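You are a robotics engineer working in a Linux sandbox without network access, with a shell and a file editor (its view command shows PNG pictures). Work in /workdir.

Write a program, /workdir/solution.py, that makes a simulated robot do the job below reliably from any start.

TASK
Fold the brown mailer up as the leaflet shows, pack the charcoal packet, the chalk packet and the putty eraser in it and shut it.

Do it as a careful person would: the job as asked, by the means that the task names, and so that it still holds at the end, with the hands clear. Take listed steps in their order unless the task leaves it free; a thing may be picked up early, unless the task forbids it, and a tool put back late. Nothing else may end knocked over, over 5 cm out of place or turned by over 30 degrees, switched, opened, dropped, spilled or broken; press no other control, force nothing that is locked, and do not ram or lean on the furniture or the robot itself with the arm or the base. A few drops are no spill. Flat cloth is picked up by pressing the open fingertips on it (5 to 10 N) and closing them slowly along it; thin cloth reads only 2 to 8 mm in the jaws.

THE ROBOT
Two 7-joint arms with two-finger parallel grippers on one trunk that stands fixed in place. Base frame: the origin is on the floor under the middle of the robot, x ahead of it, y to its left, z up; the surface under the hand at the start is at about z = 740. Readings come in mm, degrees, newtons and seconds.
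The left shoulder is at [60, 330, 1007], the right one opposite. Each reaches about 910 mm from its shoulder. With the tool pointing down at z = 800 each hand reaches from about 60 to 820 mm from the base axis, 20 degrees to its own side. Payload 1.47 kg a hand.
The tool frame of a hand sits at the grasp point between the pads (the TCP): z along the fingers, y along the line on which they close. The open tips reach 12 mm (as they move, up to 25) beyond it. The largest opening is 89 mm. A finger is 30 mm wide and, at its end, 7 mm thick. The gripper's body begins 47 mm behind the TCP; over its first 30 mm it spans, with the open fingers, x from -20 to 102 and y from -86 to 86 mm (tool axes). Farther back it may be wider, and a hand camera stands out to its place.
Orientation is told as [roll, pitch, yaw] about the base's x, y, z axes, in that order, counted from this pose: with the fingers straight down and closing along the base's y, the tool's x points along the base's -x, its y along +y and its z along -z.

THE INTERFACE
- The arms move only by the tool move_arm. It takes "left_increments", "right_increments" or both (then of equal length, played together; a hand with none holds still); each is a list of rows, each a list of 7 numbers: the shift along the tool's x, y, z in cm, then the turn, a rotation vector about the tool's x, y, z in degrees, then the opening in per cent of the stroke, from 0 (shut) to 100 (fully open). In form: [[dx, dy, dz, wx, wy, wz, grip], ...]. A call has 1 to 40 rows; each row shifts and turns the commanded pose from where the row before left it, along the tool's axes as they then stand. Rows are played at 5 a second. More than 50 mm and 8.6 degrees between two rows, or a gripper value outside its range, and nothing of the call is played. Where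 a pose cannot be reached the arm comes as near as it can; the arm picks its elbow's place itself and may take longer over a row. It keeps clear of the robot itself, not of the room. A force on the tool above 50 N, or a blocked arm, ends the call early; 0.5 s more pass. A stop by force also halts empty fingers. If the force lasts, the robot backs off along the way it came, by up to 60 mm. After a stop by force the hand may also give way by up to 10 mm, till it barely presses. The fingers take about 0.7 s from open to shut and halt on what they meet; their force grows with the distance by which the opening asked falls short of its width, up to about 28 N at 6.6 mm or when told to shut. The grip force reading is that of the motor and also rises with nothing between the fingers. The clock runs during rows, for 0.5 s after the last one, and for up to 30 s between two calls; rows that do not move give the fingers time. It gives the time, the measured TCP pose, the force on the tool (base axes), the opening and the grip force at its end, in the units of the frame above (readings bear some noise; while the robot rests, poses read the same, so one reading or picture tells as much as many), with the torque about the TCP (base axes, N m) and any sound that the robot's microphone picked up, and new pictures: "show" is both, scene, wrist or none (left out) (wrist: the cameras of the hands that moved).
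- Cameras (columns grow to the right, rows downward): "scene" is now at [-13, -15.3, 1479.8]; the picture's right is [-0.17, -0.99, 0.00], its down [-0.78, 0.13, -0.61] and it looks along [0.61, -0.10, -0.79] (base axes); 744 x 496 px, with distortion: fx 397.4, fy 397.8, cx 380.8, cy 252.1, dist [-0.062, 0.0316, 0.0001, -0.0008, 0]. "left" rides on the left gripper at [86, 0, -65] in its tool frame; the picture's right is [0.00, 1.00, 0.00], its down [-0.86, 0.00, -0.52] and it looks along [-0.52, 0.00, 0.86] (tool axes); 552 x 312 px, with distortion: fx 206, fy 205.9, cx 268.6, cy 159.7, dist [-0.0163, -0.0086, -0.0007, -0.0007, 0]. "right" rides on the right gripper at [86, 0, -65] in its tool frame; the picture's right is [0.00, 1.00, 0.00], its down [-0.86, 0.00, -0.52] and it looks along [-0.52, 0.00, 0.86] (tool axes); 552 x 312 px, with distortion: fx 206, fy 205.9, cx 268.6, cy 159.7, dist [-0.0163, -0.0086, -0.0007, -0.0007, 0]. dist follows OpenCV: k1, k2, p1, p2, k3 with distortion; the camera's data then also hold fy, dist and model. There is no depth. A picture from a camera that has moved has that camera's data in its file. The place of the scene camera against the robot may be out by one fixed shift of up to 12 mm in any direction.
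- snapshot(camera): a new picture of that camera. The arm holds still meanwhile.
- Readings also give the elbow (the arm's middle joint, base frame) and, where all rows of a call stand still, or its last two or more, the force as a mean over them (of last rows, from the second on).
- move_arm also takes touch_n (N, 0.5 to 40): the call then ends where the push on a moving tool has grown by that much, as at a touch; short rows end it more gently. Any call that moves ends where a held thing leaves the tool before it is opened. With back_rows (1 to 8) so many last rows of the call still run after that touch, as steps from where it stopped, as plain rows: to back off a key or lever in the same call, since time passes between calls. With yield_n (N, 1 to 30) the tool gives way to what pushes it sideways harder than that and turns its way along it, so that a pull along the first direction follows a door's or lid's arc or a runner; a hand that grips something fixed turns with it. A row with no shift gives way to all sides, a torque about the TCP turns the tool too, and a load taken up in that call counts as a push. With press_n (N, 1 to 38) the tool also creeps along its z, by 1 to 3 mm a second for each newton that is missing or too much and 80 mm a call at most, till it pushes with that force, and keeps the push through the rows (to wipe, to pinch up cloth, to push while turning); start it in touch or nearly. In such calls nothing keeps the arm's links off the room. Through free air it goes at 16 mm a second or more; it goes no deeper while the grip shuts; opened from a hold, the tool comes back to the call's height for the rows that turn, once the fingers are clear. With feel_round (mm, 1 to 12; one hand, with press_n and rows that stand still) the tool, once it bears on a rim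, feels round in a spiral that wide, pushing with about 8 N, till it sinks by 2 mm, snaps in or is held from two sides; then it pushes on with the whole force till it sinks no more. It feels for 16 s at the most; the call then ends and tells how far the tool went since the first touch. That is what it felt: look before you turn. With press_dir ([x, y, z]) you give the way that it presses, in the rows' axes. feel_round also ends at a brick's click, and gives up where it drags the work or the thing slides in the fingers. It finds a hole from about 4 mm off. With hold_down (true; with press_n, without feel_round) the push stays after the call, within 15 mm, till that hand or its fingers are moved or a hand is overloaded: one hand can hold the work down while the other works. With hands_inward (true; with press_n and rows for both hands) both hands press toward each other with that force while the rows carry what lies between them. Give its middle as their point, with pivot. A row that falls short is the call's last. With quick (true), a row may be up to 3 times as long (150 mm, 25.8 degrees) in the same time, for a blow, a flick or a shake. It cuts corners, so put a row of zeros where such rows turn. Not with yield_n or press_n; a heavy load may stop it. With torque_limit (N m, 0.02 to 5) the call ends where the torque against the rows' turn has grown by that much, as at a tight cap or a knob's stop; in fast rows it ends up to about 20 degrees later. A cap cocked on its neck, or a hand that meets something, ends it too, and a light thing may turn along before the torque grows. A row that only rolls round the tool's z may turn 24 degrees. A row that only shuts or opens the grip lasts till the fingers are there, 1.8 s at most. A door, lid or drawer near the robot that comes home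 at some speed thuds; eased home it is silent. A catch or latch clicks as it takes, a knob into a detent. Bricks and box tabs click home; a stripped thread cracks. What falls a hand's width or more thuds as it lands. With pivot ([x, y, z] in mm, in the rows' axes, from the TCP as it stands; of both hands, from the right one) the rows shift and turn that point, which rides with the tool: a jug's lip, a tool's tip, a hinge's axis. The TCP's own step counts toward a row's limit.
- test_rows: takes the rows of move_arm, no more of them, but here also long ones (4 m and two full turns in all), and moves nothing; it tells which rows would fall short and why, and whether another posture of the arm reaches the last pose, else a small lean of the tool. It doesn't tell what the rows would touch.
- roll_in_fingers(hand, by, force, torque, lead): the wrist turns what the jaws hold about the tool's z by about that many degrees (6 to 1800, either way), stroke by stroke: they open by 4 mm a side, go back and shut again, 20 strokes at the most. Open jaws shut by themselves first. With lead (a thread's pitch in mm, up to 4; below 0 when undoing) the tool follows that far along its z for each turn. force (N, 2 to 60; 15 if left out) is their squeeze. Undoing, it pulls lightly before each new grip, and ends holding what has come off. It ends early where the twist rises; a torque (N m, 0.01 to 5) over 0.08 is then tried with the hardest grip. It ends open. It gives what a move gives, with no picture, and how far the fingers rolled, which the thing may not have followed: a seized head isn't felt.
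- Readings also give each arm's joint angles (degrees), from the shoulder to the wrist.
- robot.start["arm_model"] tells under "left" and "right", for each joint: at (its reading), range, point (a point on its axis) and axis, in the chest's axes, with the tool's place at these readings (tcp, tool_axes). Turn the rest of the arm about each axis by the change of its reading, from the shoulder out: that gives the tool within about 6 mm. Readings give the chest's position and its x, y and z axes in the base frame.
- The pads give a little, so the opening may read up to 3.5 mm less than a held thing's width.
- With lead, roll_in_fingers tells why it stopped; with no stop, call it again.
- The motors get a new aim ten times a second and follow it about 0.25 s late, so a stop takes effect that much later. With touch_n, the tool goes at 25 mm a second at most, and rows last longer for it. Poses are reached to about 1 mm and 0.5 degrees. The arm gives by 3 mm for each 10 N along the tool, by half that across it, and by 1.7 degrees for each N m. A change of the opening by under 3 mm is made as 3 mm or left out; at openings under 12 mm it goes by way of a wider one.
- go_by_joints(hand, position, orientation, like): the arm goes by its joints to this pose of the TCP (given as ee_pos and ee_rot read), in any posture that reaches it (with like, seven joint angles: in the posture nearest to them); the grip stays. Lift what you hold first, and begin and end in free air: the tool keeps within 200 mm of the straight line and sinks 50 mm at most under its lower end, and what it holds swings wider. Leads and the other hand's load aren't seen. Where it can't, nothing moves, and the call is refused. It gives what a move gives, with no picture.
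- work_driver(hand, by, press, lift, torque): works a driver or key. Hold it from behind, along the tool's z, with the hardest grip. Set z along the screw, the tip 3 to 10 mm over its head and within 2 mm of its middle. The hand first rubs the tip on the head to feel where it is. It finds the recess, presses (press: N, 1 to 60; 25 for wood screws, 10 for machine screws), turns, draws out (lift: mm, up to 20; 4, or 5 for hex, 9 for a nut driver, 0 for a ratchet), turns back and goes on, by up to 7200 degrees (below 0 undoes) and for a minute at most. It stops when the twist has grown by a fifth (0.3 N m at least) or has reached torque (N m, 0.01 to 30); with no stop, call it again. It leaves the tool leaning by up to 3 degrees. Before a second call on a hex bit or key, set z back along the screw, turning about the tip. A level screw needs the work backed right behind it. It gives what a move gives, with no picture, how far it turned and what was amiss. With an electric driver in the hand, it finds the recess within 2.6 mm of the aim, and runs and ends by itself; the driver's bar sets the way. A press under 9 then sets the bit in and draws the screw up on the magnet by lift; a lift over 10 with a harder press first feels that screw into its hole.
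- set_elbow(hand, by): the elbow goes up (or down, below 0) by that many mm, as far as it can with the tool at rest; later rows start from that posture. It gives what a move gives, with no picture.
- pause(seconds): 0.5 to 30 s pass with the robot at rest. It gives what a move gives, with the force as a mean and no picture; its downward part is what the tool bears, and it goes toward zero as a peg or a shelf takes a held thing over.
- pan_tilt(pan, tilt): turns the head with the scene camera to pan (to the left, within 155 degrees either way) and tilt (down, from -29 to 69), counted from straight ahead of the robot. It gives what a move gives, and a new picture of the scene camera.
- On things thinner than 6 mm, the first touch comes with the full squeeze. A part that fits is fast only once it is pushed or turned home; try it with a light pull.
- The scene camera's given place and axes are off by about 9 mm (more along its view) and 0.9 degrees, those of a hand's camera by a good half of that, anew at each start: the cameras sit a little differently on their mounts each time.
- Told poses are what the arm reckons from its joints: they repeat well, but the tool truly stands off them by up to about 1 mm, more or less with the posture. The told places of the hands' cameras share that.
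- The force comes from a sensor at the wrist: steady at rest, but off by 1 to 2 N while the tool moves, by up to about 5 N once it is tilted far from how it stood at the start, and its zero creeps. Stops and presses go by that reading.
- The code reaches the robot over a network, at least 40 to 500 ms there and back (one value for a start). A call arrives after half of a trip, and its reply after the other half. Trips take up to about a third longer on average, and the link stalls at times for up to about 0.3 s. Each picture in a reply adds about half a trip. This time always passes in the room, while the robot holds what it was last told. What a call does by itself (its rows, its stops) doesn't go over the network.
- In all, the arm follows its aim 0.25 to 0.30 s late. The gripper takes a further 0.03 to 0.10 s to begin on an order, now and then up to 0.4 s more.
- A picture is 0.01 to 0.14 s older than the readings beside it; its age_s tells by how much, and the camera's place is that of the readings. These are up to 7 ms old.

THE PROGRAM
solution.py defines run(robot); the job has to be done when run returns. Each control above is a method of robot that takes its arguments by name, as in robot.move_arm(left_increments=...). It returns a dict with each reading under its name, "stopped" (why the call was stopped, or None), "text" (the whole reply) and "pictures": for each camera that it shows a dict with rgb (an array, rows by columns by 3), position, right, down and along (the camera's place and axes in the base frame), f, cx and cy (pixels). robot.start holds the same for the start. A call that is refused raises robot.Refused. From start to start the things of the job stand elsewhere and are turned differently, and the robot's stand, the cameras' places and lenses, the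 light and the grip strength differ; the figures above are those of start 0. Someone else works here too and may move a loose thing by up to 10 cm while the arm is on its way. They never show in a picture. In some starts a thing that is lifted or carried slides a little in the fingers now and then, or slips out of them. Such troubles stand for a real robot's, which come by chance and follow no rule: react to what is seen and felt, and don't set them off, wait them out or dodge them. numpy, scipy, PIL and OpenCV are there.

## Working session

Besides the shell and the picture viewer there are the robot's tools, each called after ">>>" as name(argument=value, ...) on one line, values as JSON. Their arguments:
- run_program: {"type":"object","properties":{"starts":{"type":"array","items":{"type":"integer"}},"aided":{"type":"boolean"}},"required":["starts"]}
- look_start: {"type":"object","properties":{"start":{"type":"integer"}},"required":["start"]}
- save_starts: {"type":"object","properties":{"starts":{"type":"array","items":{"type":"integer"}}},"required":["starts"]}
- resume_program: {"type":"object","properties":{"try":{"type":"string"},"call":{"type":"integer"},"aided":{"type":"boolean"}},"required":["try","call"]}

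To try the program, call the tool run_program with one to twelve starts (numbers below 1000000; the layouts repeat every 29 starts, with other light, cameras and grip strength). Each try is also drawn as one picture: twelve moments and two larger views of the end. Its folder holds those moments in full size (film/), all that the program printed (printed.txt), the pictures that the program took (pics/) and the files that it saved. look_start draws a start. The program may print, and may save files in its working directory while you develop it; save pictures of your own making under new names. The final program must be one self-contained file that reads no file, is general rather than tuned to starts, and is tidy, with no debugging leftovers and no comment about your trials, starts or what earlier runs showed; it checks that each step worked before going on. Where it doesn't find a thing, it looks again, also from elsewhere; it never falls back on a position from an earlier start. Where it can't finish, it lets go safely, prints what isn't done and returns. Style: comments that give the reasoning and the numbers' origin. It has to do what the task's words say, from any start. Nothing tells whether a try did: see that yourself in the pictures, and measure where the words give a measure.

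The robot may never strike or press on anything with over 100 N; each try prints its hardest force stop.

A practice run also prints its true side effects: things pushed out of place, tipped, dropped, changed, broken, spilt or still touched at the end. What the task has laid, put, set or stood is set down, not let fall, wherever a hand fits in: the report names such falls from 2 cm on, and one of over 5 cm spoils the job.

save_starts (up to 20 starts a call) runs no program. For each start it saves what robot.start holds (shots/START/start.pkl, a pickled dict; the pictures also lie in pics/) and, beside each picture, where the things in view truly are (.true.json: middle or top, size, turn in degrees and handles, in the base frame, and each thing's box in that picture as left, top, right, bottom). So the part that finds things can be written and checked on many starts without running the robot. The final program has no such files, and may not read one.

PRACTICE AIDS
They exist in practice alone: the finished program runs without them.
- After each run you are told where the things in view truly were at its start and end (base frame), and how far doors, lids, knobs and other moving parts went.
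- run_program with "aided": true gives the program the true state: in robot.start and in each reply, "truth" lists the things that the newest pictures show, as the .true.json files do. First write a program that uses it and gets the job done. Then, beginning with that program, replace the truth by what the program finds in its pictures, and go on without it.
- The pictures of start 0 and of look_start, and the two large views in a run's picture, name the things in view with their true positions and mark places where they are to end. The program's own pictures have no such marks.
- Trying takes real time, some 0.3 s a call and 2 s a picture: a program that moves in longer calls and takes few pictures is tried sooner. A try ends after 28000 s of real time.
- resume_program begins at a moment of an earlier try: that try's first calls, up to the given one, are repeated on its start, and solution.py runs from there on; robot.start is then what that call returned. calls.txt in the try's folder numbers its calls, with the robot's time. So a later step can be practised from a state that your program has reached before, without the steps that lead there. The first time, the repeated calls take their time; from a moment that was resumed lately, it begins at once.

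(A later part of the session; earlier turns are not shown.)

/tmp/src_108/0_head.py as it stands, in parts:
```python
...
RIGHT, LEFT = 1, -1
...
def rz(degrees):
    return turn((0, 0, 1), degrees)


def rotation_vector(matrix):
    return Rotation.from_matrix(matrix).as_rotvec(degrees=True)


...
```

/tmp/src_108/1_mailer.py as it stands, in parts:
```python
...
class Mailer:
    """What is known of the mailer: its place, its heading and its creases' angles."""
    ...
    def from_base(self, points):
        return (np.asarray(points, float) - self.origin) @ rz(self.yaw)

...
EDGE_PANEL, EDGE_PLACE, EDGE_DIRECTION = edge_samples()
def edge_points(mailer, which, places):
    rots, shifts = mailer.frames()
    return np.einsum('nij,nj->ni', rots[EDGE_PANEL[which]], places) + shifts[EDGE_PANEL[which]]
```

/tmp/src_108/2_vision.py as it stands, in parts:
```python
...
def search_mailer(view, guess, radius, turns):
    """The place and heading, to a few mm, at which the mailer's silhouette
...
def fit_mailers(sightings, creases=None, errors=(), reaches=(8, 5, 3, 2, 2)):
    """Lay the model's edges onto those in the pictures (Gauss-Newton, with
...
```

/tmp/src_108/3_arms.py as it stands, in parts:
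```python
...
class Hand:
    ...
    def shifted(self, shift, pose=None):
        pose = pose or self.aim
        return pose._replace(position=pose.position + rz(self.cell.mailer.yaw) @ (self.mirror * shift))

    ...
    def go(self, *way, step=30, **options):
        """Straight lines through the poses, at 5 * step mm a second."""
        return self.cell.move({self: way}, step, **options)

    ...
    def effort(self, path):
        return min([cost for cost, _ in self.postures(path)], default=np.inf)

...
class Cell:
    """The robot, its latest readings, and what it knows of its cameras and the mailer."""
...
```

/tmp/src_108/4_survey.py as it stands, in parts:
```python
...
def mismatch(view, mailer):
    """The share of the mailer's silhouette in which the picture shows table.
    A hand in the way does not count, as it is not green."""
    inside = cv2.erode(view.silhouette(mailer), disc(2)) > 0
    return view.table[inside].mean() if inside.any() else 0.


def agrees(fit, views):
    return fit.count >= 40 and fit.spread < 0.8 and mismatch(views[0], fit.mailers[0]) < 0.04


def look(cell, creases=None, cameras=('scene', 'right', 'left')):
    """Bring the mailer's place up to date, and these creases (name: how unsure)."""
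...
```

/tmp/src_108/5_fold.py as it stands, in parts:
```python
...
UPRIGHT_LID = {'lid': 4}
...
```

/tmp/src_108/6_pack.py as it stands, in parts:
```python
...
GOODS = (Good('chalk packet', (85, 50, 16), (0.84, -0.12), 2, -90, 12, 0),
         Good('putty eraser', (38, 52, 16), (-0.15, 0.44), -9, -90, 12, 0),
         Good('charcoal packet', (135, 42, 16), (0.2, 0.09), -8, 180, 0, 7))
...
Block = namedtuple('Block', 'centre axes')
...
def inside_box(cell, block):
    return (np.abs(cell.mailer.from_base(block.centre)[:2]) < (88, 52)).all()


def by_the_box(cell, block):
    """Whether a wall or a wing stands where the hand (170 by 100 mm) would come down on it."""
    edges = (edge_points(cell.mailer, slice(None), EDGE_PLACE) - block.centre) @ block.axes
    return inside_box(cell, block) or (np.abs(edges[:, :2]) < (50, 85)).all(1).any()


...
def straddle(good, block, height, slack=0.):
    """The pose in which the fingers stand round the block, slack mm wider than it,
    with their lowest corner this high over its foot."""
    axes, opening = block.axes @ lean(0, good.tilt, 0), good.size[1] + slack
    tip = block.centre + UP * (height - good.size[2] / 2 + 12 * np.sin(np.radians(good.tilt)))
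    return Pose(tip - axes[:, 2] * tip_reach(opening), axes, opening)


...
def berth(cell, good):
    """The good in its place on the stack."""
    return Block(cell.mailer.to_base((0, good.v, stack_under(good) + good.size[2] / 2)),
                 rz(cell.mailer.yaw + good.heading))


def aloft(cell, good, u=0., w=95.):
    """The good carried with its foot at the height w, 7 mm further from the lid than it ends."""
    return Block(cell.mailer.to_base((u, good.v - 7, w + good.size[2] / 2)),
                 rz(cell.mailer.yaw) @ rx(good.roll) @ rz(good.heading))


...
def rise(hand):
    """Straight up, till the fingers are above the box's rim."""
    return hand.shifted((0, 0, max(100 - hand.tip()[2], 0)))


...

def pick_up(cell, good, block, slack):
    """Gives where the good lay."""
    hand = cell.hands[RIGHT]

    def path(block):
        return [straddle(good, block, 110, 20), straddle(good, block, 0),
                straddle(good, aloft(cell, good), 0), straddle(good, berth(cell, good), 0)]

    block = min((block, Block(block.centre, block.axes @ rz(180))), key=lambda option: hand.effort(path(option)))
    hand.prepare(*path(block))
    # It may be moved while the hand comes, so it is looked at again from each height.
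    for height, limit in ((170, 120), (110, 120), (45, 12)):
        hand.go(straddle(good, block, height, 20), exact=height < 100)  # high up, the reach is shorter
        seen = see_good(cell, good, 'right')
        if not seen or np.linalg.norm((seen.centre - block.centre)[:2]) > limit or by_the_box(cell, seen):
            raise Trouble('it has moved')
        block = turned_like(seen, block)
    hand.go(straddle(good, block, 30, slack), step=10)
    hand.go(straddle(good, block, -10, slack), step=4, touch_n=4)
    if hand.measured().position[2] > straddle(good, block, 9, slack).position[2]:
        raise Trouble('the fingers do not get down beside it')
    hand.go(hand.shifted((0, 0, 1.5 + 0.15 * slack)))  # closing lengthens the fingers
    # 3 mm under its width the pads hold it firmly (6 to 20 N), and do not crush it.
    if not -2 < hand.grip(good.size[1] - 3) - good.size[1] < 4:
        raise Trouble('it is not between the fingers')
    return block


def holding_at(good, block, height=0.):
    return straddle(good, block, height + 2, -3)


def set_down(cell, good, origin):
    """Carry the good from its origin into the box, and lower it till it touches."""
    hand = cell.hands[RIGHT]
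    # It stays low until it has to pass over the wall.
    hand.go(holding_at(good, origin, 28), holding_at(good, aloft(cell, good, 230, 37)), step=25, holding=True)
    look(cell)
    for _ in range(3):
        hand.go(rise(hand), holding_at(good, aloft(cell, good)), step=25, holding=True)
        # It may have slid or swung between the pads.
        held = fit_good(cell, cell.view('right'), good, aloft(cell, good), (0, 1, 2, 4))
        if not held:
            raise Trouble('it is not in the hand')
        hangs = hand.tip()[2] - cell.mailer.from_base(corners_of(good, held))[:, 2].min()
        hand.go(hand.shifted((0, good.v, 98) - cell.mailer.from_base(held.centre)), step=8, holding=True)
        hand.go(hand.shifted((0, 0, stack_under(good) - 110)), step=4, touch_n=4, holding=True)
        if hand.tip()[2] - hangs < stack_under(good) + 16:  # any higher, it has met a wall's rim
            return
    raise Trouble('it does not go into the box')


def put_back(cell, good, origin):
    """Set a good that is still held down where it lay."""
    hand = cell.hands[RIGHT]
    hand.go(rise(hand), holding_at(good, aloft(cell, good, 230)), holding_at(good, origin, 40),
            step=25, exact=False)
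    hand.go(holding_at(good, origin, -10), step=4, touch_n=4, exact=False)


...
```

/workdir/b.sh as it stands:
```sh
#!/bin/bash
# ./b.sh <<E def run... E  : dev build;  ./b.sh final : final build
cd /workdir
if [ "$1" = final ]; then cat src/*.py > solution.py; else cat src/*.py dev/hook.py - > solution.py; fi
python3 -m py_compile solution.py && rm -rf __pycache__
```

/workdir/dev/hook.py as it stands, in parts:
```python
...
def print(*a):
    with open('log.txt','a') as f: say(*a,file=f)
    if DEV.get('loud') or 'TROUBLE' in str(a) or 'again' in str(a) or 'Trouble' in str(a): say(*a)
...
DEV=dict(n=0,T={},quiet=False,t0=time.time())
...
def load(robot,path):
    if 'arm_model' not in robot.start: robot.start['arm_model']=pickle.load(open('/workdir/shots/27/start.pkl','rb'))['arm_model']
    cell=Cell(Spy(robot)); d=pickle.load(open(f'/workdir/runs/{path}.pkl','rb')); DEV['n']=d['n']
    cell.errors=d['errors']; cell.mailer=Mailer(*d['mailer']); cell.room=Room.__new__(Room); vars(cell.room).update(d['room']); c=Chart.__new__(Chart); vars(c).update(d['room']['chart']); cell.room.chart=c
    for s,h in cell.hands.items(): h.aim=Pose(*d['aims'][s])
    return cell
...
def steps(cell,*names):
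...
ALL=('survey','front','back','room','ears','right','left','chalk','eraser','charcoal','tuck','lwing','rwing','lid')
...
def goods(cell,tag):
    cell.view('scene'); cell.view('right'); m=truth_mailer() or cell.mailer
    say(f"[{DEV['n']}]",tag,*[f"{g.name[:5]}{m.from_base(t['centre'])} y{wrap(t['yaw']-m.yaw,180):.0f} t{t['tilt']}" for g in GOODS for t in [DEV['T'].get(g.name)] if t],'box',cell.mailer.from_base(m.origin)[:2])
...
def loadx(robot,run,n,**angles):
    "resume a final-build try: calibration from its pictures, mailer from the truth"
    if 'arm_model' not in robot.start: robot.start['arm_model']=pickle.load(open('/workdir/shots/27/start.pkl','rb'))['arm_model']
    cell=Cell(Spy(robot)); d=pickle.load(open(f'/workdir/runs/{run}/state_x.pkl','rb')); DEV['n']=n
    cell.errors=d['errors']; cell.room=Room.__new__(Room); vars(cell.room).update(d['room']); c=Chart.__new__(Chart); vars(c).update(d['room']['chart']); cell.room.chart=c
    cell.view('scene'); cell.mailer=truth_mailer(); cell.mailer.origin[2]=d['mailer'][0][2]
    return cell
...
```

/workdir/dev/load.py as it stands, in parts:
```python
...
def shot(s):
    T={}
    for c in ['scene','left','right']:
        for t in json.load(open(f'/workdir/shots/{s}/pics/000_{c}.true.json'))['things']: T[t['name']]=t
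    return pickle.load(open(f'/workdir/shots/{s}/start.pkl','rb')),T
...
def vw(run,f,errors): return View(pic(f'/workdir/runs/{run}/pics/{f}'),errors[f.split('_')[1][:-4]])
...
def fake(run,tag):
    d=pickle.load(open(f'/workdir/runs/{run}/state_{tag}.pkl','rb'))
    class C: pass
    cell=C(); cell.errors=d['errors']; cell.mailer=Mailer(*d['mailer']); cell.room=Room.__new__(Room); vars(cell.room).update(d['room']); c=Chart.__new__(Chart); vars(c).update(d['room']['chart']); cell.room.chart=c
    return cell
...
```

View /tmp/v.png

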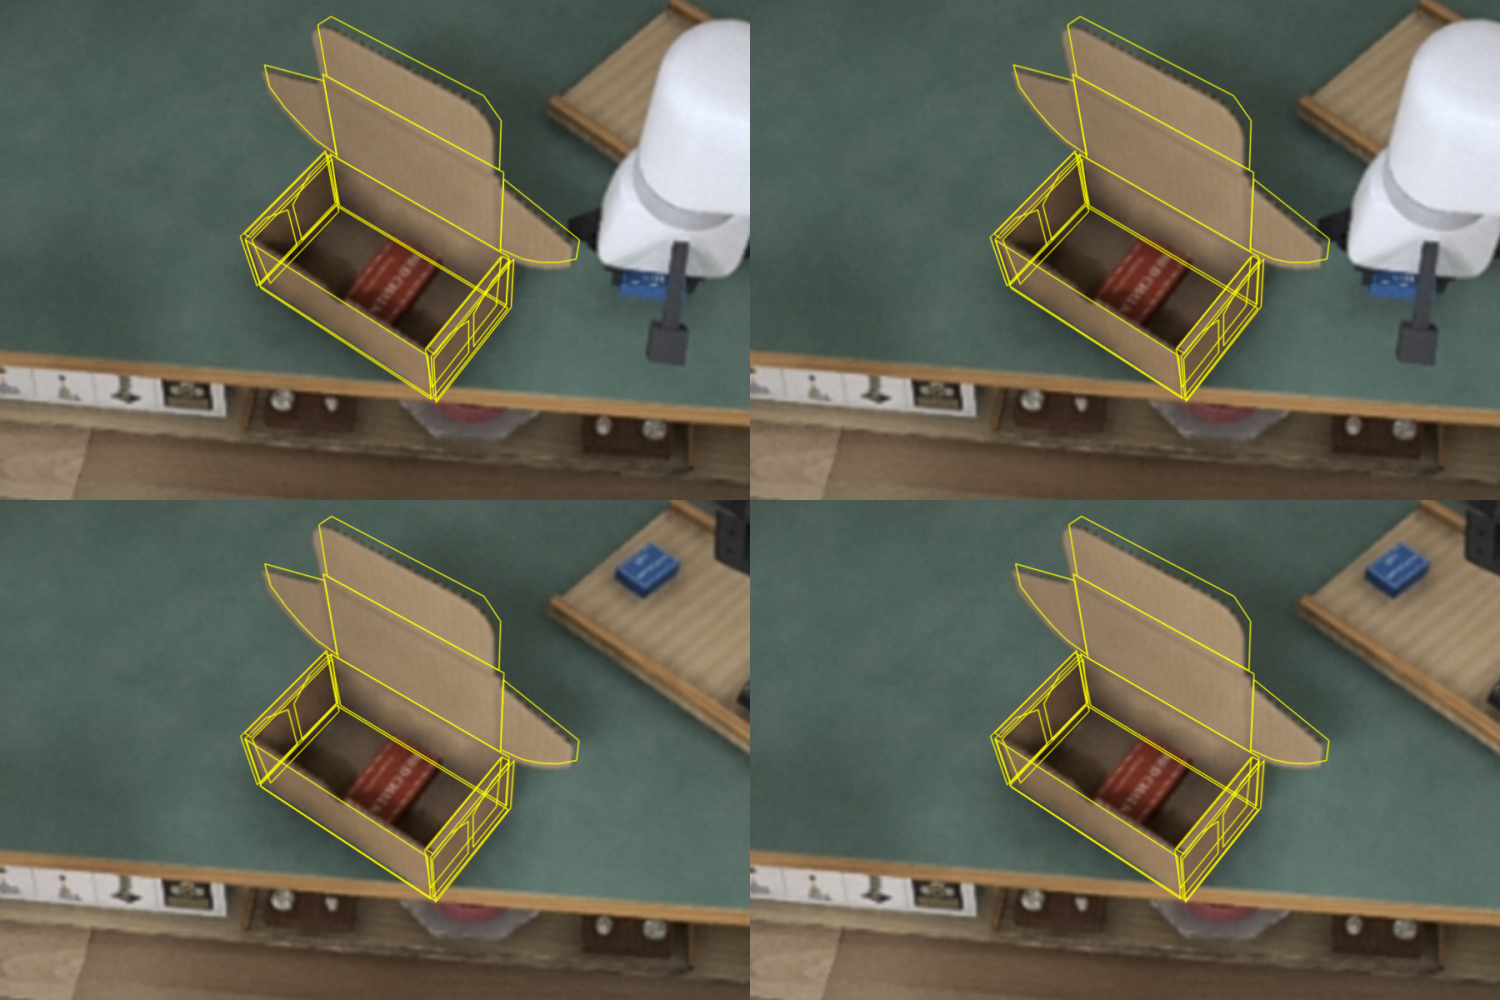

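```bash
cd /workdir && grep -n "angles\|look(\|gauge(" src/5_fold.py src/7_shut.py && cat src/7_shut.py && sed -n 215,370p src/5_fold.py
```

```text
src/5_fold.py:25:    gauge(cell, wall, (78, 45, 15))
src/5_fold.py:26:    look(cell, {'front': 8, 'back': 8})
src/5_fold.py:27:    if cell.mailer.angles[wall] < 62:
src/5_fold.py:41:        look(cell, {'front': 8})
src/5_fold.py:53:        cell.mailer.angles['front'] = 15
src/5_fold.py:54:        look(cell, {'front': 15})
src/5_fold.py:55:        if cell.mailer.angles['front'] > 11:
src/5_fold.py:89:    if cell.mailer.angles.get('back', 0) < 11:
src/5_fold.py:97:        cell.mailer.angles.update(front=22, back=17)
src/5_fold.py:99:    look(cell, {'front': 10, 'back': 10})
src/5_fold.py:100:    if cell.mailer.angles['back'] < 11:
src/5_fold.py:134:    look(cell, {'front': 2, 'back': 4})
src/5_fold.py:166:        if cell.mailer.angles.get((wall + ' ear', side), 0) >= 82:
src/5_fold.py:171:            return hand.pose(on(cell.mailer.angles, wall, u, v, CARD / 2 + inward) + UP * lift, axes)
src/5_fold.py:175:        look(cell, WALLS)
src/5_fold.py:182:        if gauge(cell, (wall + ' ear', side), (82, 40, 0)) < 82:
src/5_fold.py:206:        look(cell, {'front': 2, 'back': 6})
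src/5_fold.py:207:        back = cell.mailer.angles['back']  # the lid shows it well; the front wall has little silhouette
src/5_fold.py:209:            if cell.mailer.angles['front'] < back - 6:
src/5_fold.py:219:        cell.mailer.angles.update(back=back + drop, front=cell.mailer.angles['front'] + drop)
src/5_fold.py:226:    cell.mailer.angles.update(front=70, back=70)  # pushing the ears has splayed the walls
src/5_fold.py:227:    look(cell, WALLS)
src/5_fold.py:238:    cell.mailer.angles.update(front=79, back=78)
src/5_fold.py:239:    look(cell, WALLS)
src/5_fold.py:289:    cell.mailer.angles.update({('outer', side): 11, ('top', side): 5, ('inner', side): 5})
src/5_fold.py:290:    look(cell, {**WALLS, ('outer', side): 5, ('inner', side): 5})
src/5_fold.py:309:    cell.mailer.angles.update({('outer', side): 90, ('top', side): 88, ('inner', side): 92,
src/5_fold.py:321:    look(cell, WALLS)
src/5_fold.py:337:    look(cell, UPRIGHT_LID)
src/5_fold.py:349:    return cell.mailer.angles.get(('inner', side), 0) >= 90
src/7_shut.py:7:def inspect(cell, name, angles):
src/7_shut.py:15:    gauge(cell, name, angles, None if name == 'lid' else UPRIGHT_LID)
src/7_shut.py:17:    return cell.mailer.angles[name]
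src/7_shut.py:23:    start = cell.mailer.angles.get('tuck', 0)
src/7_shut.py:26:        lid = cell.mailer.angles['lid'] + 2 * (angle > start)  # it follows the tuck a little
src/7_shut.py:27:        angles = {**cell.mailer.angles, 'lid': lid, 'tuck': angle}
src/7_shut.py:29:        return hand.pose(on(angles, 'tuck', 56, 266, CARD / 2) - axes[:, 2] * back, axes, opening)
src/7_shut.py:53:        lid = cell.mailer.angles['lid'] + np.interp(angle, (0, 20, 90, 160), (0, 6, 0, -7))
src/7_shut.py:54:        tip = on({**cell.mailer.angles, ('wing', 1): angle, 'lid': lid}, ('wing', 1), 82 + along, 160, -off)
src/7_shut.py:79:        angles = {**cell.mailer.angles, 'lid': lid, 'tuck': tuck}
src/7_shut.py:80:        front = on(angles, 'tuck', 0, 224 + along)
src/7_shut.py:81:        rot, shift = panel_frames(angles)['lid']
src/7_shut.py:87:        tip = on({**cell.mailer.angles, 'lid': lid}, 'lid', 0, 199.5, -off)
src/7_shut.py:93:    start = cell.mailer.angles['lid']
src/7_shut.py:96:    look(cell)
src/7_shut.py:103:    cell.mailer.angles['tuck'] = 112  # inside the box, however far the lid is down
src/7_shut.py:113:    if cell.mailer.angles['lid'] < 60:
src/7_shut.py:121:    look(cell)
# ------------------------------------------------------------------- shutting

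# Where a hand holds a side wall clear of the wing above it: v, w and forward lean.
UNDER_WING = (-16, 56, 25)


def inspect(cell, name, angles):
    """Gauge a crease of the lid, which the scene camera sees only against the box
    itself. So the right hand looks across the box, from above its right end.
    A lid that stands ajar shows only from behind, where its edge hides some of the table."""
    hand = cell.hands[RIGHT]
    lookout = hand.pose((100, 100, 250) if name == 'lid' else (150, 0, 290), down(0), WIDE)
    hand.prepare(lookout)
    hand.go(lookout)
    gauge(cell, name, angles, None if name == 'lid' else UPRIGHT_LID)
    hand.withdraw()
    return cell.mailer.angles[name]


def fold_tuck(cell):
    """Pinch the tuck from the side and roll the wrist with it about its crease."""
    hand, holder = cell.hands[LEFT], cell.hands[RIGHT]
    start = cell.mailer.angles.get('tuck', 0)

    def at(angle, opening=0., back=0.):
        lid = cell.mailer.angles['lid'] + 2 * (angle > start)  # it follows the tuck a little
        angles = {**cell.mailer.angles, 'lid': lid, 'tuck': angle}
        axes = rx(angle + lid) @ ry(78) @ down(0)
        return hand.pose(on(angles, 'tuck', 56, 266, CARD / 2) - axes[:, 2] * back, axes, opening)

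    pinch_side_wall(cell, holder, *UNDER_WING)
    hand.prepare(at(start, 40, 90), *map(at, np.linspace(start, 132, 4)))
    hand.go(at(start, 40, 90))
    hand.go(at(start, 40), step=15)
    if not 1 < hand.grip(0) < 6:
        raise Trouble('the fingers have missed the tuck')
    hand.go(*map(at, np.linspace(start, 132, 23)[1:]), step=8)
    cell.wait(20)
    hand.go(*map(at, range(126, 77, -6)), step=8)
    hand.grip(24)
    hand.withdraw((80, 0, 15))
    leave_wall(holder)
    if inspect(cell, 'tuck', (80, 60, 45, 30, 15, 0)) < 80:
        raise Trouble('the tuck does not stay folded')


def fold_wing(cell, side):
    """The shut fingers push the wing round from behind. It has to rest a little past
    square, to pass inside the side wall; the lid gives way under the push."""
    hand, holder = cell.hands[side], cell.hands[-side]

    def at(angle, along=40., off=1.):
        lid = cell.mailer.angles['lid'] + np.interp(angle, (0, 20, 90, 160), (0, 6, 0, -7))
        tip = on({**cell.mailer.angles, ('wing', 1): angle, 'lid': lid}, ('wing', 1), 82 + along, 160, -off)
        azimuth = np.interp(angle, (0, 160), (12, -45))
        corner = (np.interp(angle, (20, 70), (0, 11)), -np.interp(angle, (90, 150), (5, 2)), 0)
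        return hand.pose(tip, lean(azimuth, 50, azimuth + 180), 0, corner)

    def outside():
        return hand.shifted((0, 0, 40), at(0, 110, 26))

    pinch_side_wall(cell, holder, *UNDER_WING)
    hand.prepare(outside(), at(0), at(80), at(154))
    hand.go(outside(), at(0, 40, 21), step=20)
    hand.go(*map(at, range(0, 155, 7)), step=8)
    cell.wait(10)
    hand.go(*map(at, range(140, 79, -12)), at(80, off=70), step=12)
    hand.withdraw((60, 0, 60))
    leave_wall(holder)
    if inspect(cell, ('wing', side), (94, 74, 50, 25, 0)) < 94:
        raise Trouble(f'the {hand.name} wing does not stay folded')


def lower_lid(cell, hand):
    """One open hand rides on the lid and the tuck like a saddle. It keeps the tuck
    bent in while it brings the lid down, so that the tuck passes inside the front wall."""
    def saddle(lid, tuck, along):
        tilt = np.interp(lid, (0, 15, 30, 60), (0, 10, 18, 28))
        angles = {**cell.mailer.angles, 'lid': lid, 'tuck': tuck}
        front = on(angles, 'tuck', 0, 224 + along)
        rot, shift = panel_frames(angles)['lid']
        across = rx(tilt)[:, 1]
        opening = (shift - front) @ rot[:, 2] / (across @ rot[:, 2])
        return hand.pose(front + across * opening / 2, rx(tilt) @ down(0), opening)

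    def rear_finger(lid, opening, tilt, off=0.):
        tip = on({**cell.mailer.angles, 'lid': lid}, 'lid', 0, 199.5, -off)
        return hand.pose(tip, rx(tilt) @ down(0), opening, (0, -opening / 2, 0))

    def over(shift, opening):
        return hand.shifted(shift, saddle(start, 78, 46))._replace(opening=opening)

    start = cell.mailer.angles['lid']
    hand.prepare(over((120, 0, 110), 70), over((0, 0, 60), 70), saddle(52, 116, 42), rear_finger(88, 88, 12))
    hand.go(over((120, 0, 110), 70))
    look(cell)
    hand.go(over((0, 0, 110), 70), over((0, 0, 60), 70), over((0, 6, 12), 62), saddle(start, 90, 46), step=15)
    # With the lid at 52 degrees the tuck's tip passes the rim; at 116 it is well inside.
    hand.go(*(saddle(lid, 116, 48 - lid / 6.5) for lid in np.linspace(start, 52, 5)), saddle(60, 114, 34), step=4)
    hand.go(*(rear_finger(*place) for place in ((64, 75, 26), (72, 85, 20), (80, 88, 15), (88, 88, 12))), step=3)
    hand.go(rear_finger(88, 88, 12, 60), step=8)
    hand.withdraw((0, 0, 40))
    cell.mailer.angles['tuck'] = 112  # inside the box, however far the lid is down


def shut_lid(cell):
    hand = cell.hands[LEFT]
    stages = (90, 80, 70, 60, 45, 30, 15, 0)

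    def fingertip(w):
        return hand.pose((0, -33, w), rx(12) @ down(0))

    if cell.mailer.angles['lid'] < 60:
        lower_lid(cell, hand)
        if inspect(cell, 'lid', stages) < 60:
            raise Trouble('the tuck has not gone in')
    # The tuck holds the lid only over its last 5 degrees, so it is pressed a little below
    # the rim, which is at w = 76. Held there for a while, its crease loses some of its spring.
    hand.prepare(fingertip(160), fingertip(70))
    hand.go(fingertip(160))
    look(cell)
    hand.go(fingertip(160), fingertip(120), step=10)
    hand.go(fingertip(70), step=3, touch_n=8)
    cell.wait(20)
    pressed_to = hand.tip()[2]
    hand.withdraw((0, 0, 70))
    if inspect(cell, 'lid', stages) < 90 or pressed_to > 79:
        raise Trouble('the lid does not stay shut')


            if hand.tip()[2] > level + 0.5 and hand.force()[2] < 30:
                hand.go(hand.shifted((0, 0, min(level - hand.tip()[2], -1.5))), step=3)
        # The pads keep the angle by friction; left under load, the ears would creep on.
        hand.go(hand.shifted((0, 0, 0.3 * max(hand.force()[2] - 3, 0))), step=3)
        cell.mailer.angles.update(back=back + drop, front=cell.mailer.angles['front'] + drop)
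    raise Trouble('the ears do not draw the long walls upright')


def pinch_ears(cell, hand):
    hand.prepare(at_ears(hand, 110, 150, 36), at_ears(hand, 96, 25, 36, 20), at_ears(hand, 90, 5, 0))
    hand.go(at_ears(hand, 110, 150, 36))
    cell.mailer.angles.update(front=70, back=70)  # pushing the ears has splayed the walls
    look(cell, WALLS)
    hand.go(at_ears(hand, 96, 100, 36), step=15)
    draw_walls(cell, hand, 82, 25)  # any further, and the palm would bear on the front ear


def square_walls(cell, hand):
    """The side wall's top folds over the ears only if the long walls stand at 85 degrees or more,
    and beyond 90 they are in the inner wall's way. That takes a new pinch, from where they rest."""
    hand.grip(36)
    hand.sync()
    hand.go(at_ears(hand, 96, 21, 36, 20), step=5)
    cell.mailer.angles.update(front=79, back=78)
    look(cell, WALLS)
    draw_walls(cell, hand, 87.7, 21, 20)


def fold_side_wall(cell, side):
    """Stand the outer wall up and roll the inner one over the ears, until its tab clicks
    into the base. The other hand has hold of the box."""
    hand, holder = cell.hands[side], cell.hands[-side]

    def flap(outer, top, inner, along):
        return on({('outer', 1): outer, ('top', 1): top, ('inner', 1): inner}, ('inner', 1), 173 + along, 2)

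    def finger(tip):
        return hand.pose(tip, rx(15) @ ry(45) @ down(-90), 0, (0, 6, 0))

    def rolled(angle, along, tilt, outside):
        """One pad on the inner wall, which has turned by this angle; the other at u = outside."""
        top = min(angle - 10, 90)  # the narrow top has to fold first, or the tab lands beside its slot
        tip = flap(90, top, angle - top, along)
        opening = max(0, (outside - tip[0]) / np.cos(np.radians(tilt)))
        return hand.pose(tip, rx(15) @ ry(tilt) @ down(-90), opening, (0, opening / 2, 0))

    def raising():
        return [finger(flap(outer, 4, 4, along)) for outer, along in ((40, 52), (60, 50), (80, 33), (90, 25))]

    def rolling():
        return [rolled(*place) for place in (
            (6, 25, 45, 126), (30, 25, 45, 113), (50, 25, 45, 103), (65, 26, 42, 97), (80, 28, 38, 96),
            (100, 33, 28, 96), (120, 40, 18, 96), (135, 46, 10, 96), (150, 50, 3, 96), (160, 54, 0, 96))]

    def astride(w, opening):
        """The outer pad on the wall's outer face at u = 94.7. The double wall is 9.2 thick."""
        return hand.pose((94.7 - max(opening, 9.2) / 2, 2, w), rx(15) @ down(-90), opening)

    def carry(mover, *way, **options):
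        mover.go(*way, holding=True, **options)
        if not holder.pinches():
            raise Trouble('the box has slipped out of the fingers')

    # The left wrist ends close to its shoulder. With that elbow outward the last joint
    # would meet its stop, and with it on top the shoulder's first and third axes line up.
    hand.prepare(finger((280, 0, 100)), finger((222, 0, 48)), *raising(), *rolling()[::3], astride(12, 10),
                 outward=-ELBOW if side == LEFT else ELBOW)
    hand.go(finger((280, 0, 100)), finger((275, 0, 48)), step=15)
    # The holder lifts the whole box, so that a finger can get under the flap.
    # Should the box slide in its fingers, it meets the table early, hence the touch.
    carry(holder, holder.shifted((0, 0, 70)), step=10)
    carry(hand, finger((222, 0, 48)), step=15)
    carry(holder, holder.shifted((0, 0, -70)), step=5, touch_n=12)
    hand.go(finger((222, 0, 14)), step=10)
    cell.mailer.angles.update({('outer', side): 11, ('top', side): 5, ('inner', side): 5})
    look(cell, {**WALLS, ('outer', side): 5, ('inner', side): 5})
    if not is_locked(cell, -side):
        square_walls(cell, holder)
    hand.go(*raising(), step=10)
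    hand.go(*rolling()[:6], step=4)
    clicks = cell.clicks
    # Squeezed, the tab scrapes along the base up to its slot; eased, it drops in. It catches
    # at the latest when the palm has pressed the top flat, which takes 10 to 20 N.
    for newtons in (20, 26, 32):
        hand.go(*rolling()[6:], step=4)
        hand.go(*(astride(23, opening) for opening in (20, 12, 0, 0)), step=2)
        hand.go(*[astride(23, 9.5)] * 4)
        hand.go(astride(-12, 9.5), step=2, touch_n=newtons)
        hand.go(astride(23, 9.5), astride(23, 24), step=3)
        if cell.clicks > clicks:
            break
        hand.go(*rolling()[:4:-1], step=4)
    else:
        raise Trouble(f'the {hand.name} side wall does not lock')
    cell.mailer.angles.update({('outer', side): 90, ('top', side): 88, ('inner', side): 92,
                               ('front ear', side): 90, ('back ear', side): 90, 'front': 90, 'back': 89})


def fold_left_ears(cell):
    holder = cell.hands[RIGHT]

    def base_hold():
        return holding(holder, (30, 0), lean(0, 35, 180))

    holder.prepare(*base_hold())
    holder.go(holder.shifted((60, 0, 20), base_hold()[0]))
    look(cell, WALLS)
    hold(holder, base_hold(), 30)
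    fold_ears(cell, LEFT)
    holder.release()
    holder.withdraw((40, 0, 60), (120, 0, 150))


def pinch_side_wall(cell, hand, v, w, tilt):
    """Hold the box by a finished side wall, with the fingertips at (v, w), leaning forward."""
    axes = rx(tilt) @ down(-90)

    def at(back, opening):
        return hand.pose((90.3, v, w) - axes[:, 2] * back, axes, opening)

    hand.prepare(at(200 - w, 24), at(0, 0))
    hand.go(at(200 - w, 24))
    look(cell, UPRIGHT_LID)
    hand.go(at(200 - w, 24), at(0, 24), step=15)
    if not 6 < hand.grip(0) < 13:
        raise Trouble(f'the {hand.name} hand has missed the side wall')


def leave_wall(hand):
    hand.grip(24)
    hand.withdraw((0, -20, 110 - hand.tip()[2]), (120, -20, 170 - hand.tip()[2]))  # before the wing


def is_locked(cell, side):
    return cell.mailer.angles.get(('inner', side), 0) >= 90


def fold_right_end(cell):
    if not is_locked(cell, RIGHT):
        pinch_ears(cell, cell.hands[LEFT])
        fold_ears(cell, RIGHT)
        fold_side_wall(cell, RIGHT)
        for hand in cell.hands.values():
            leave_wall(hand)


def fold_left_end(cell):
    if not is_locked(cell, LEFT):
        pinch_side_wall(cell, cell.hands[RIGHT], 2, 23, 15)
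        fold_side_wall(cell, LEFT)
        for hand in cell.hands.values():
            leave_wall(hand)
    hand = cell.hands[LEFT]
    hand.swing(hand.resting(TOOL_DOWN, WIDE))  # its elbow out of the scene camera's view again
```

```bash
cd /workdir && grep -n "UPRIGHT_LID =" -B2 -A2 src/*.py; cat > /tmp/a.py <<'E'
exec(open('dev/load.py').read())
run='108_start2225'
cell=fake(run,'x'); z=cell.mailer.origin[2]
def A(lid,locked=(1,-1)):
    ang={'front':90,'back':89,'lid':lid}
    for s in (1,-1): ang.update({('front ear',s):90,('back ear',s):90,('outer',s):90,('top',s):88,('inner',s):92})
    return ang
for lid in (-4,-2,0,2,4):
  for fs in (('382_scene','383_right','384_left'),('400_scene','401_right','402_left'),('426_scene','427_right','428_left')):
    V=[vw(run,f+'.png',cell.errors) for f in fs]
    m=Mailer((451.5,126.3,z),-92.1,A(lid))
    g=search_mailer(V[0],m,140,np.arange(-45,46,3)); out=[]
    for cr in (None,UPRIGHT_LID):
        f=fit_mailers([(g,V)],cr); M=f.mailers[0]; out.append(f"{M.origin[:2]} {M.yaw:.1f} lid{M.angles['lid']:.1f} n{f.count} s{f.spread:.2f} mm{mismatch(V[0],M):.3f} {agrees(f,V)}")
    print(lid,fs[0],' | '.join(out))
E
python /tmp/a.py
```

```text
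src/5_fold.py-5-
src/5_fold.py-6-WALLS = {'front': 2, 'back': 2}  # how unsure the two long walls are once they stand
src/5_fold.py:7:UPRIGHT_LID = {'lid': 4}
src/5_fold.py-8-
src/5_fold.py-9-
-4 382_scene [451.4 126.4] -92.2 lid-4.0 n324 s0.49 mm0.028 True | [451.4 126.2] -92.0 lid1.5 n462 s0.37 mm0.000 True
-4 400_scene [400.8 125.3] -121.2 lid-4.0 n93 s0.38 mm0.048 False | [409.7 119.7] -120.1 lid4.0 n233 s0.33 mm0.000 True
-4 426_scene [399.4 126.2] -120.2 lid-4.0 n102 s0.36 mm0.049 False | [409.5 119.9] -120.3 lid3.9 n239 s0.40 mm0.000 True
-2 382_scene [451.2 126.4] -92.0 lid-2.0 n340 s0.57 mm0.012 True | [451.4 126.2] -92.0 lid1.5 n462 s0.37 mm0.000 True
-2 400_scene [409.7 119.8] -120.8 lid-2.0 n170 s0.33 mm0.057 False | [409.7 119.7] -120.1 lid4.0 n234 s0.35 mm0.000 True
-2 426_scene [409.6 119.8] -120.6 lid-2.0 n174 s0.46 mm0.059 False | [409.5 119.9] -120.3 lid3.9 n238 s0.40 mm0.000 True
0 382_scene [450.8 126.5] -92.0 lid0.0 n400 s0.67 mm0.000 True | [451.4 126.2] -92.0 lid1.5 n463 s0.37 mm0.000 True
0 400_scene [409.8 119.8] -120.6 lid0.0 n169 s0.34 mm0.031 True | [410.2 119.3] -119.5 lid4.2 n254 s0.37 mm0.000 True
0 426_scene [409.3 120.1] -121.4 lid0.0 n185 s0.49 mm0.026 True | [409.5 119.8] -120.3 lid3.9 n239 s0.40 mm0.000 True
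2 382_scene [451.8 126. ] -92.1 lid2.0 n456 s0.44 mm0.000 True | [451.4 126.2] -92.0 lid1.5 n463 s0.37 mm0.000 True
2 400_scene [409.5 120.3] -120.4 lid2.0 n197 s0.47 mm0.005 True | [410.2 119.3] -119.6 lid4.2 n256 s0.37 mm0.000 True
2 426_scene [409.1 120.5] -121.0 lid2.0 n203 s0.57 mm0.002 True | [409.5 119.8] -120.3 lid3.9 n239 s0.41 mm0.000 True
4 382_scene [451.6 126.2] -92.3 lid4.0 n362 s0.48 mm0.000 True | [451.4 126.2] -92.0 lid1.5 n463 s0.37 mm0.000 True
4 400_scene [410.3 119.4] -119.5 lid4.0 n240 s0.37 mm0.000 True | [410.3 119.3] -119.5 lid4.3 n252 s0.36 mm0.000 True
4 426_scene [409.5 119.8] -120.2 lid4.0 n241 s0.39 mm0.000 True | [409.5 119.8] -120.2 lid3.9 n240 s0.39 mm0.000 True
```

```bash
cd /workdir && python - <<'E'
p='src/6_pack.py'; s=open(p).read()
def rep(a,b):
    global s
    assert s.count(a)==1,(s.count(a),a); s=s.replace(a,b)
rep('''def by_the_box(cell, block):
    """Whether a wall or a wing stands where the hand (170 by 100 mm) would come down on it."""
    edges = (edge_points(cell.mailer, slice(None), EDGE_PLACE) - block.centre) @ block.axes
    return inside_box(cell, block) or (np.abs(edges[:, :2]) < (50, 85)).all(1).any()
''','''def card_within(cell, block, middle, half_size):
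    """Whether a wall or a wing stands over this rectangle, given in the block's axes."""
    edges = (edge_points(cell.mailer, slice(None), EDGE_PLACE) - block.centre) @ block.axes
    return (np.abs(edges[:, :2] - middle) < half_size).all(1).any()


def by_the_box(cell, block):
    """Whether the box is in the way of the hand (170 by 100 mm) that would come down on it."""
    return inside_box(cell, block) or card_within(cell, block, (0, 0), (50, 85))
''')
rep('''    block = min((block, Block(block.centre, block.axes @ rz(180))), key=lambda option: hand.effort(path(option)))
''','''    def cost(block):
        """The camera stands out behind the fingers, and the box must not be there."""
        return hand.effort(path(block)) + 40 * card_within(cell, block, (-80, 0), (60, 35))

    block = min(block, Block(block.centre, block.axes @ rz(180)), key=cost)
''')
rep('''def set_down(cell, good, origin):
    """Carry the good from its origin into the box, and lower it till it touches."""
    hand = cell.hands[RIGHT]
    # It stays low until it has to pass over the wall.
    hand.go(holding_at(good, origin, 28), holding_at(good, aloft(cell, good, 230, 37)), step=25, holding=True)
    look(cell)
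''','''def low_way(cell, good, origin):
    """From over its origin to the box's right end, just above the other goods. The hand turns
    no nearer than u = 300: its camera sweeps 120 mm round it, and the wing ends at u = 147."""
    lifted = holding_at(good, origin, 28)
    aside = max(300 - cell.mailer.from_base(origin.centre)[0], 0)
    return [lifted, cell.hands[RIGHT].shifted((aside, 0, 0), lifted),
            *(holding_at(good, aloft(cell, good, u, 37)) for u in (300, 230))]


def set_down(cell, good, origin):
    """Carry the good from its origin into the box, and lower it till it touches."""
    hand = cell.hands[RIGHT]
    hand.go(*low_way(cell, good, origin), step=25, holding=True)
    look(cell, UPRIGHT_LID)
''')
rep('''    hand.go(rise(hand), holding_at(good, aloft(cell, good, 230)), holding_at(good, origin, 40),
            step=25, exact=False)
''','''    hand.go(rise(hand), holding_at(good, aloft(cell, good, 230)), *reversed(low_way(cell, good, origin)),
            step=25, exact=False)
''')
rep('''        look(cell)
        block = find_good''','''        look(cell, UPRIGHT_LID)
        block = find_good''')
rep('''        return [straddle(good, block, 110, 20), straddle(good, block, 0),
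                straddle(good, aloft(cell, good), 0), straddle(good, berth(cell, good), 0)]
''','''        return [straddle(good, block, 110, 20), straddle(good, block, 0), *low_way(cell, good, block)[1:3],
                straddle(good, aloft(cell, good), 0), straddle(good, berth(cell, good), 0)]
''')
# holding_at and low_way belong before pick_up
i=s.index('def holding_at('); j=s.index('def set_down(')
blk=s[i:j]; s=s[:i]+s[j:]; k=s.index('def pick_up('); s=s[:k]+blk+s[k:]
open(p,'w').write(s)
E
diff /tmp/src_108/6_pack.py src/6_pack.py; awk 'length>115' src/*.py
cat > /tmp/a.py <<'E'
exec(open('dev/load.py').read())
import re
from multiprocessing import Pool
ang={'front':90,'back':89,'lid':2}
for s in (1,-1): ang.update({('front ear',s):90,('back ear',s):90,('outer',s):90,('top',s):88,('inner',s):92})
class R: pass
R.start=pickle.load(open('shots/27/start.pkl','rb'))
def clear(cell,way):
    m=cell.mailer; E_=edge_points(m,slice(None),EDGE_PLACE); best=1e9
    pts=np.array([(x,y,z) for y in(-16,16) for x,z in((30,-125),(55,-95),(78,-58),(106,-70),(96,-98))]+[(x,y,z) for x in(-15,15) for y in(-72,72) for z in(-30,-55)]+[(x,y,z) for x,y in((45,0),(-45,0),(0,55),(0,-55)) for z in(-90,-130)])
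    for a,b in zip(way,way[1:]):
        spin=rotation_vector(a.axes.T@b.axes)
        for t in np.linspace(0,1,25):
            Rm=a.axes@Rotation.from_rotvec(spin*t,degrees=True).as_matrix(); P=a.position+t*(b.position-a.position)
            best=min(best,np.linalg.norm((P+pts@Rm.T)[:,None]-E_,axis=2).min())
    return best
def one(run):
    st=int(run.split('start')[1]); T=shot(st%29)[1]
    d=pickle.load(open(f'runs/{run}/state_left.pkl','rb'))
    cell=Cell(R); cell.mailer=Mailer(d['mailer'][0],d['mailer'][1],ang); hand=cell.hands[RIGHT]; out=[]
    for good in GOODS:
        t=T.get(good.name)
        if not t: out.append('?'); continue
        block=Block(np.array(t['centre'],float),rz(t['yaw']+(90 if good.size[0]<good.size[1] else 0)))
        opts=(block,Block(block.centre,block.axes@rz(180)))
        old=lambda b:[straddle(good,b,110,20),straddle(good,b,0),straddle(good,aloft(cell,good),0),straddle(good,berth(cell,good),0)]
        new=lambda b:old(b)[:2]+low_way(cell,good,b)[1:3]+old(b)[2:]
        eo=[hand.effort(old(b)) for b in opts]; en=[hand.effort(new(b))+40*card_within(cell,b,(-80,0),(60,35)) for b in opts]
        o,n=opts[np.argmin(eo)],opts[np.argmin(en)]
        co=clear(cell,[straddle(good,o,170,20),holding_at(good,o),holding_at(good,o,28),holding_at(good,aloft(cell,good,230,37))])
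        cn=clear(cell,[straddle(good,n,170,20),holding_at(good,n),*low_way(cell,good,n)])
        out.append(f"{good.name[:5]} {cell.mailer.from_base(block.centre)[:2].round()} clr {co:.0f}->{cn:.0f} eff {min(eo):.0f}->{min(en):.0f}{'*' if o is not n else ''}")
    return f'{st%29:2d} '+' | '.join(out)
runs={}
for f in sorted(glob.glob('runs/*/state_left.pkl')):
    r=f.split('/')[1]; runs[int(r.split('start')[1])%29]=r
with Pool(os.cpu_count()) as p:
    for l in p.map(one,[runs[k] for k in sorted(runs)]): print(l)
E
timeout 550 python /tmp/a.py
```

```text
31,32c31,32
< def by_the_box(cell, block):
<     """Whether a wall or a wing stands where the hand (170 by 100 mm) would come down on it."""
---
> def card_within(cell, block, middle, half_size):
>     """Whether a wall or a wing stands over this rectangle, given in the block's axes."""
34c34,39
<     return inside_box(cell, block) or (np.abs(edges[:, :2]) < (50, 85)).all(1).any()
---
>     return (np.abs(edges[:, :2] - middle) < half_size).all(1).any()
> 
> 
> def by_the_box(cell, block):
>     """Whether the box is in the way of the hand (170 by 100 mm) that would come down on it."""
>     return inside_box(cell, block) or card_within(cell, block, (0, 0), (50, 85))
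235a241,253
> def holding_at(good, block, height=0.):
>     return straddle(good, block, height + 2, -3)
> 
> 
> def low_way(cell, good, origin):
>     """From over its origin to the box's right end, just above the other goods. The hand turns
>     no nearer than u = 300: its camera sweeps 120 mm round it, and the wing ends at u = 147."""
>     lifted = holding_at(good, origin, 28)
>     aside = max(300 - cell.mailer.from_base(origin.centre)[0], 0)
>     return [lifted, cell.hands[RIGHT].shifted((aside, 0, 0), lifted),
>             *(holding_at(good, aloft(cell, good, u, 37)) for u in (300, 230))]
> 
> 
241c259
<         return [straddle(good, block, 110, 20), straddle(good, block, 0),
---
>         return [straddle(good, block, 110, 20), straddle(good, block, 0), *low_way(cell, good, block)[1:3],
244c262,266
<     block = min((block, Block(block.centre, block.axes @ rz(180))), key=lambda option: hand.effort(path(option)))
---
>     def cost(block):
>         """The camera stands out behind the fingers, and the box must not be there."""
>         return hand.effort(path(block)) + 40 * card_within(cell, block, (-80, 0), (60, 35))
> 
>     block = min(block, Block(block.centre, block.axes @ rz(180)), key=cost)
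264,267d285
< def holding_at(good, block, height=0.):
<     return straddle(good, block, height + 2, -3)
< 
< 
271,273c289,290
<     # It stays low until it has to pass over the wall.
<     hand.go(holding_at(good, origin, 28), holding_at(good, aloft(cell, good, 230, 37)), step=25, holding=True)
<     look(cell)
---
>     hand.go(*low_way(cell, good, origin), step=25, holding=True)
>     look(cell, UPRIGHT_LID)
291c308
<     hand.go(rise(hand), holding_at(good, aloft(cell, good, 230)), holding_at(good, origin, 40),
---
>     hand.go(rise(hand), holding_at(good, aloft(cell, good, 230)), *reversed(low_way(cell, good, origin)),
317c334
<         look(cell)
---
>         look(cell, UPRIGHT_LID)
 1 chalk [383. -54.] clr 60->60 eff 1->1 | putty [302. -45.] clr 59->65 eff 1->1 | charc [469. -65.] clr 49->63 eff 1->1
 2 chalk [388.  41.] clr 50->60 eff 1->1 | putty [411. 120.] clr 60->65 eff 0->0 | charc [363. -41.] clr 62->63 eff 1->1
 3 chalk [402. 101.] clr 45->60 eff 1->1 | putty [359.  30.] clr 65->65 eff 1->1 | charc [446. 174.] clr 26->63 eff 0->1
 4 chalk [393.  56.] clr 46->60 eff 1->1 | putty [317.  25.] clr 53->65 eff 1->1 | charc [473.  89.] clr 33->63 eff 1->1
 5 chalk [397.   8.] clr 60->60 eff 1->1 | putty [316.  -9.] clr 57->65 eff 1->1 | charc [481.  25.] clr 41->63 eff 1->1
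 6 chalk [388.  84.] clr 58->60 eff 1->0 | putty [306.  87.] clr 25->39 eff 1->1 | charc [474.  81.] clr 63->63 eff 0->1
 7 chalk [397.  52.] clr 60->60 eff 0->0 | putty [478.  68.] clr 64->65 eff 1->1 | charc [313.  36.] clr 59->59 eff 0->1*
10 chalk [460. 139.] clr 52->60 eff 1->1 | putty [510.  74.] clr 60->65 eff 1->1 | charc [409. 208.] clr 32->63 eff 1->1*
14 chalk [390.  93.] clr 47->60 eff 0->0 | putty [402.  12.] clr 65->65 eff 1->1 | charc [378. 178.] clr 22->63 eff 0->1
15 chalk [360. 143.] clr 52->60 eff 0->1 | putty [286. 111.] clr 20->29 eff 0->0 | charc [439. 178.] clr 19->63 eff 1->1
16 chalk [378. 120.] clr 40->60 eff 1->1 | putty [319.  63.] clr 49->65 eff 1->0 | charc [442. 178.] clr 22->63 eff 1->1
17 chalk [420. -17.] clr 54->60 eff 1->1 | putty [486.  31.] clr 65->65 eff 1->1 | charc [351. -68.] clr 53->63 eff 1->1
18 chalk [394. 137.] clr 52->60 eff 0->0 | putty [475. 126.] clr 57->65 eff 0->1 | charc [309. 148.] clr 55->51 eff 0->1*
19 chalk [417. 127.] clr 57->60 eff 0->1* | putty [497. 145.] clr 59->65 eff 0->1 | charc [333. 109.] clr 63->59 eff 1->1*
20 chalk [384.  98.] clr 44->60 eff 1->1 | putty [357.  20.] clr 65->65 eff 0->0 | charc [413. 179.] clr 22->63 eff 0->1
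21 chalk [366. 154.] clr 42->60 eff 0->1 | putty [306. 209.] clr 9->44 eff 0->1 | charc [430.  95.] clr 60->63 eff 1->1*
22 chalk [397. 110.] clr 43->60 eff 1->1 | putty [337.  54.] clr 54->65 eff 1->1 | charc [459. 169.] clr 25->63 eff 1->1
24 chalk [414. 101.] clr 45->60 eff 1->1 | putty [337.  74.] clr 49->65 eff 0->0 | charc [495. 130.] clr 31->63 eff 1->0
25 chalk [363. 127.] clr 38->60 eff 1->1 | putty [302.  72.] clr 43->65 eff 1->0 | charc [427. 184.] clr 20->63 eff 0->1
26 chalk [ 353. -122.] clr 58->60 eff 1->1 | putty [ 281. -160.] clr 65->65 eff 1->1 | charc [429. -80.] clr 57->63 eff 1->1
27 chalk [378.  63.] clr 47->60 eff 1->1 | putty [359. -16.] clr 65->65 eff 1->1 | charc [399. 147.] clr 25->63 eff 0->0
28 chalk [355. 170.] clr 37->60 eff 0->0 | putty [324. 246.] clr 14->50 eff 1->0 | charc [388.  91.] clr 49->63 eff 1->1
```

```bash
cd /workdir
./b.sh <<'E'
def run(robot):
    DEV['aided']=True
    cell=loadx(robot,'108_start2225',386)
    ang={'front':90,'back':89,'lid':-2}
    for s in (1,-1): ang.update({('front ear',s):90,('back ear',s):90,('outer',s):90,('top',s):88,('inner',s):92})
    cell.mailer=Mailer((451.5,126.3,cell.mailer.origin[2]),-92.1,ang)
    steps(cell,*ALL[8:])
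E
```

```text
(no output)
```

>>> resume_program(try="108_start2225", call=386, aided=true)

```text
start 2225: the program ran to its end; ended at 1040 s after 207 calls; force stops 0; side effects: chalks was dropped, not set down; chalk packet was let fall 5 cm into its place; picture: runs/109_start2225/film.png
truly, at the start (base frame, mm): brown mailer middle [482.0, 220.0, 741.0], turned -105.0 degrees; charcoal packet middle [572.0, -239.0, 757.0], turned 145.0 degrees; brown mailer inside top [485.0, 218.0, 743.0], turned -105.0 degrees; chalk packet middle [626.0, -171.0, 757.0], turned 142.0 degrees; putty eraser middle [676.0, -107.0, 757.0], turned 138.0 degrees; goods board middle [623.0, -174.0, 750.0], turned 142.0 degrees; brown mailer front wall middle [397.0, 243.0, 741.0], turned to -0.0 degrees (shut 90.0, open 0.0); brown mailer right front ear middle [368.0, 134.0, 741.0], turned to -0.0 degrees (shut 90.0, open 0.0); brown mailer right inner wall middle [426.0, 18.0, 741.0], turned to 0.0 degrees (shut 90.0, open 0.0); brown mailer left front ear middle [428.0, 351.0, 741.0], turned to -0.0 degrees (shut 90.0, open 0.0); brown mailer right outer wall middle [447.0, 94.0, 741.0], turned to -0.0 degrees (shut 90.0, open 0.0); brown mailer left outer wall middle [516.0, 345.0, 741.0], turned to -0.0 degrees (shut 90.0, open 0.0); brown mailer back wall middle [567.0, 196.0, 741.0], turned to -0.0 degrees (shut 90.0, open 0.0); brown mailer right wall top middle [436.0, 56.0, 741.0], turned to 0.0 degrees (shut 90.0, open 0.0); brown mailer right back ear middle [535.0, 88.0, 741.0], turned to 0.0 degrees (shut 90.0, open 0.0); brown mailer left wall top middle [527.0, 383.0, 741.0], turned to 0.0 degrees (shut 90.0, open 0.0)
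truly, at the end (base frame, mm): brown mailer middle [441.0, 179.0, 741.0], turned -86.0 degrees; brown mailer right wall top middle [447.0, 89.0, 815.0], turned to 89.1 degrees (shut 90.0, open 0.0); brown mailer left wall top middle [434.0, 269.0, 814.0], turned to 91.6 degrees (shut 90.0, open 0.0); brown mailer right outer wall middle [447.0, 86.0, 778.0], turned to 89.6 degrees (shut 90.0, open 0.0); brown mailer right lid wing middle [449.0, 99.0, 786.0], turned to 94.4 degrees (shut 90.0, open 0.0); brown mailer left outer wall middle [434.0, 272.0, 778.0], turned to 89.6 degrees (shut 90.0, open 0.0); brown mailer left inner wall middle [435.0, 265.0, 779.0], turned to 87.8 degrees (shut 90.0, open 0.0); brown mailer lid middle [441.0, 179.0, 812.0], turned to 91.5 degrees (shut 90.0, open 0.0); brown mailer front wall middle [389.0, 175.0, 778.0], turned to 89.3 degrees (shut 90.0, open 0.0); brown mailer back wall middle [491.0, 182.0, 778.0], turned to 91.0 degrees (shut 90.0, open 0.0); goods board middle [623.0, -174.0, 750.0], turned 142.0 degrees
truly, parts that move: brown mailer front wall turns from 90 (shut) to 0 (open) degrees: -0 at the start, -0 to 134.1 on the way, 89.3 at the end; brown mailer right front ear turns from 90 (shut) to 0 (open) degrees: -0 at the start, -0 to 151.1 on the way, 89.5 at the end; brown mailer right inner wall turns from 90 (shut) to 0 (open) degrees: 0 at the start, 0 to 110 on the way, 90.3 at the end; brown mailer left front ear turns from 90 (shut) to 0 (open) degrees: -0 at the start, -0 to 139.8 on the way, 89.5 at the end; brown mailer right outer wall turns from 90 (shut) to 0 (open) degrees: -0 at the start, -0 to 90.2 on the way, 89.6 at the end; brown mailer left outer wall turns from 90 (shut) to 0 (open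) degrees: -0 at the start, -0 to 90.3 on the way, 89.6 at the end; brown mailer back wall turns from 90 (shut) to 0 (open) degrees: -0 at the start, -0 to 91.1 on the way, 91 at the end; brown mailer right wall top turns from 90 (shut) to 0 (open) degrees: 0 at the start, -0.3 to 98.6 on the way, 89.1 at the end
ALL DONE
```

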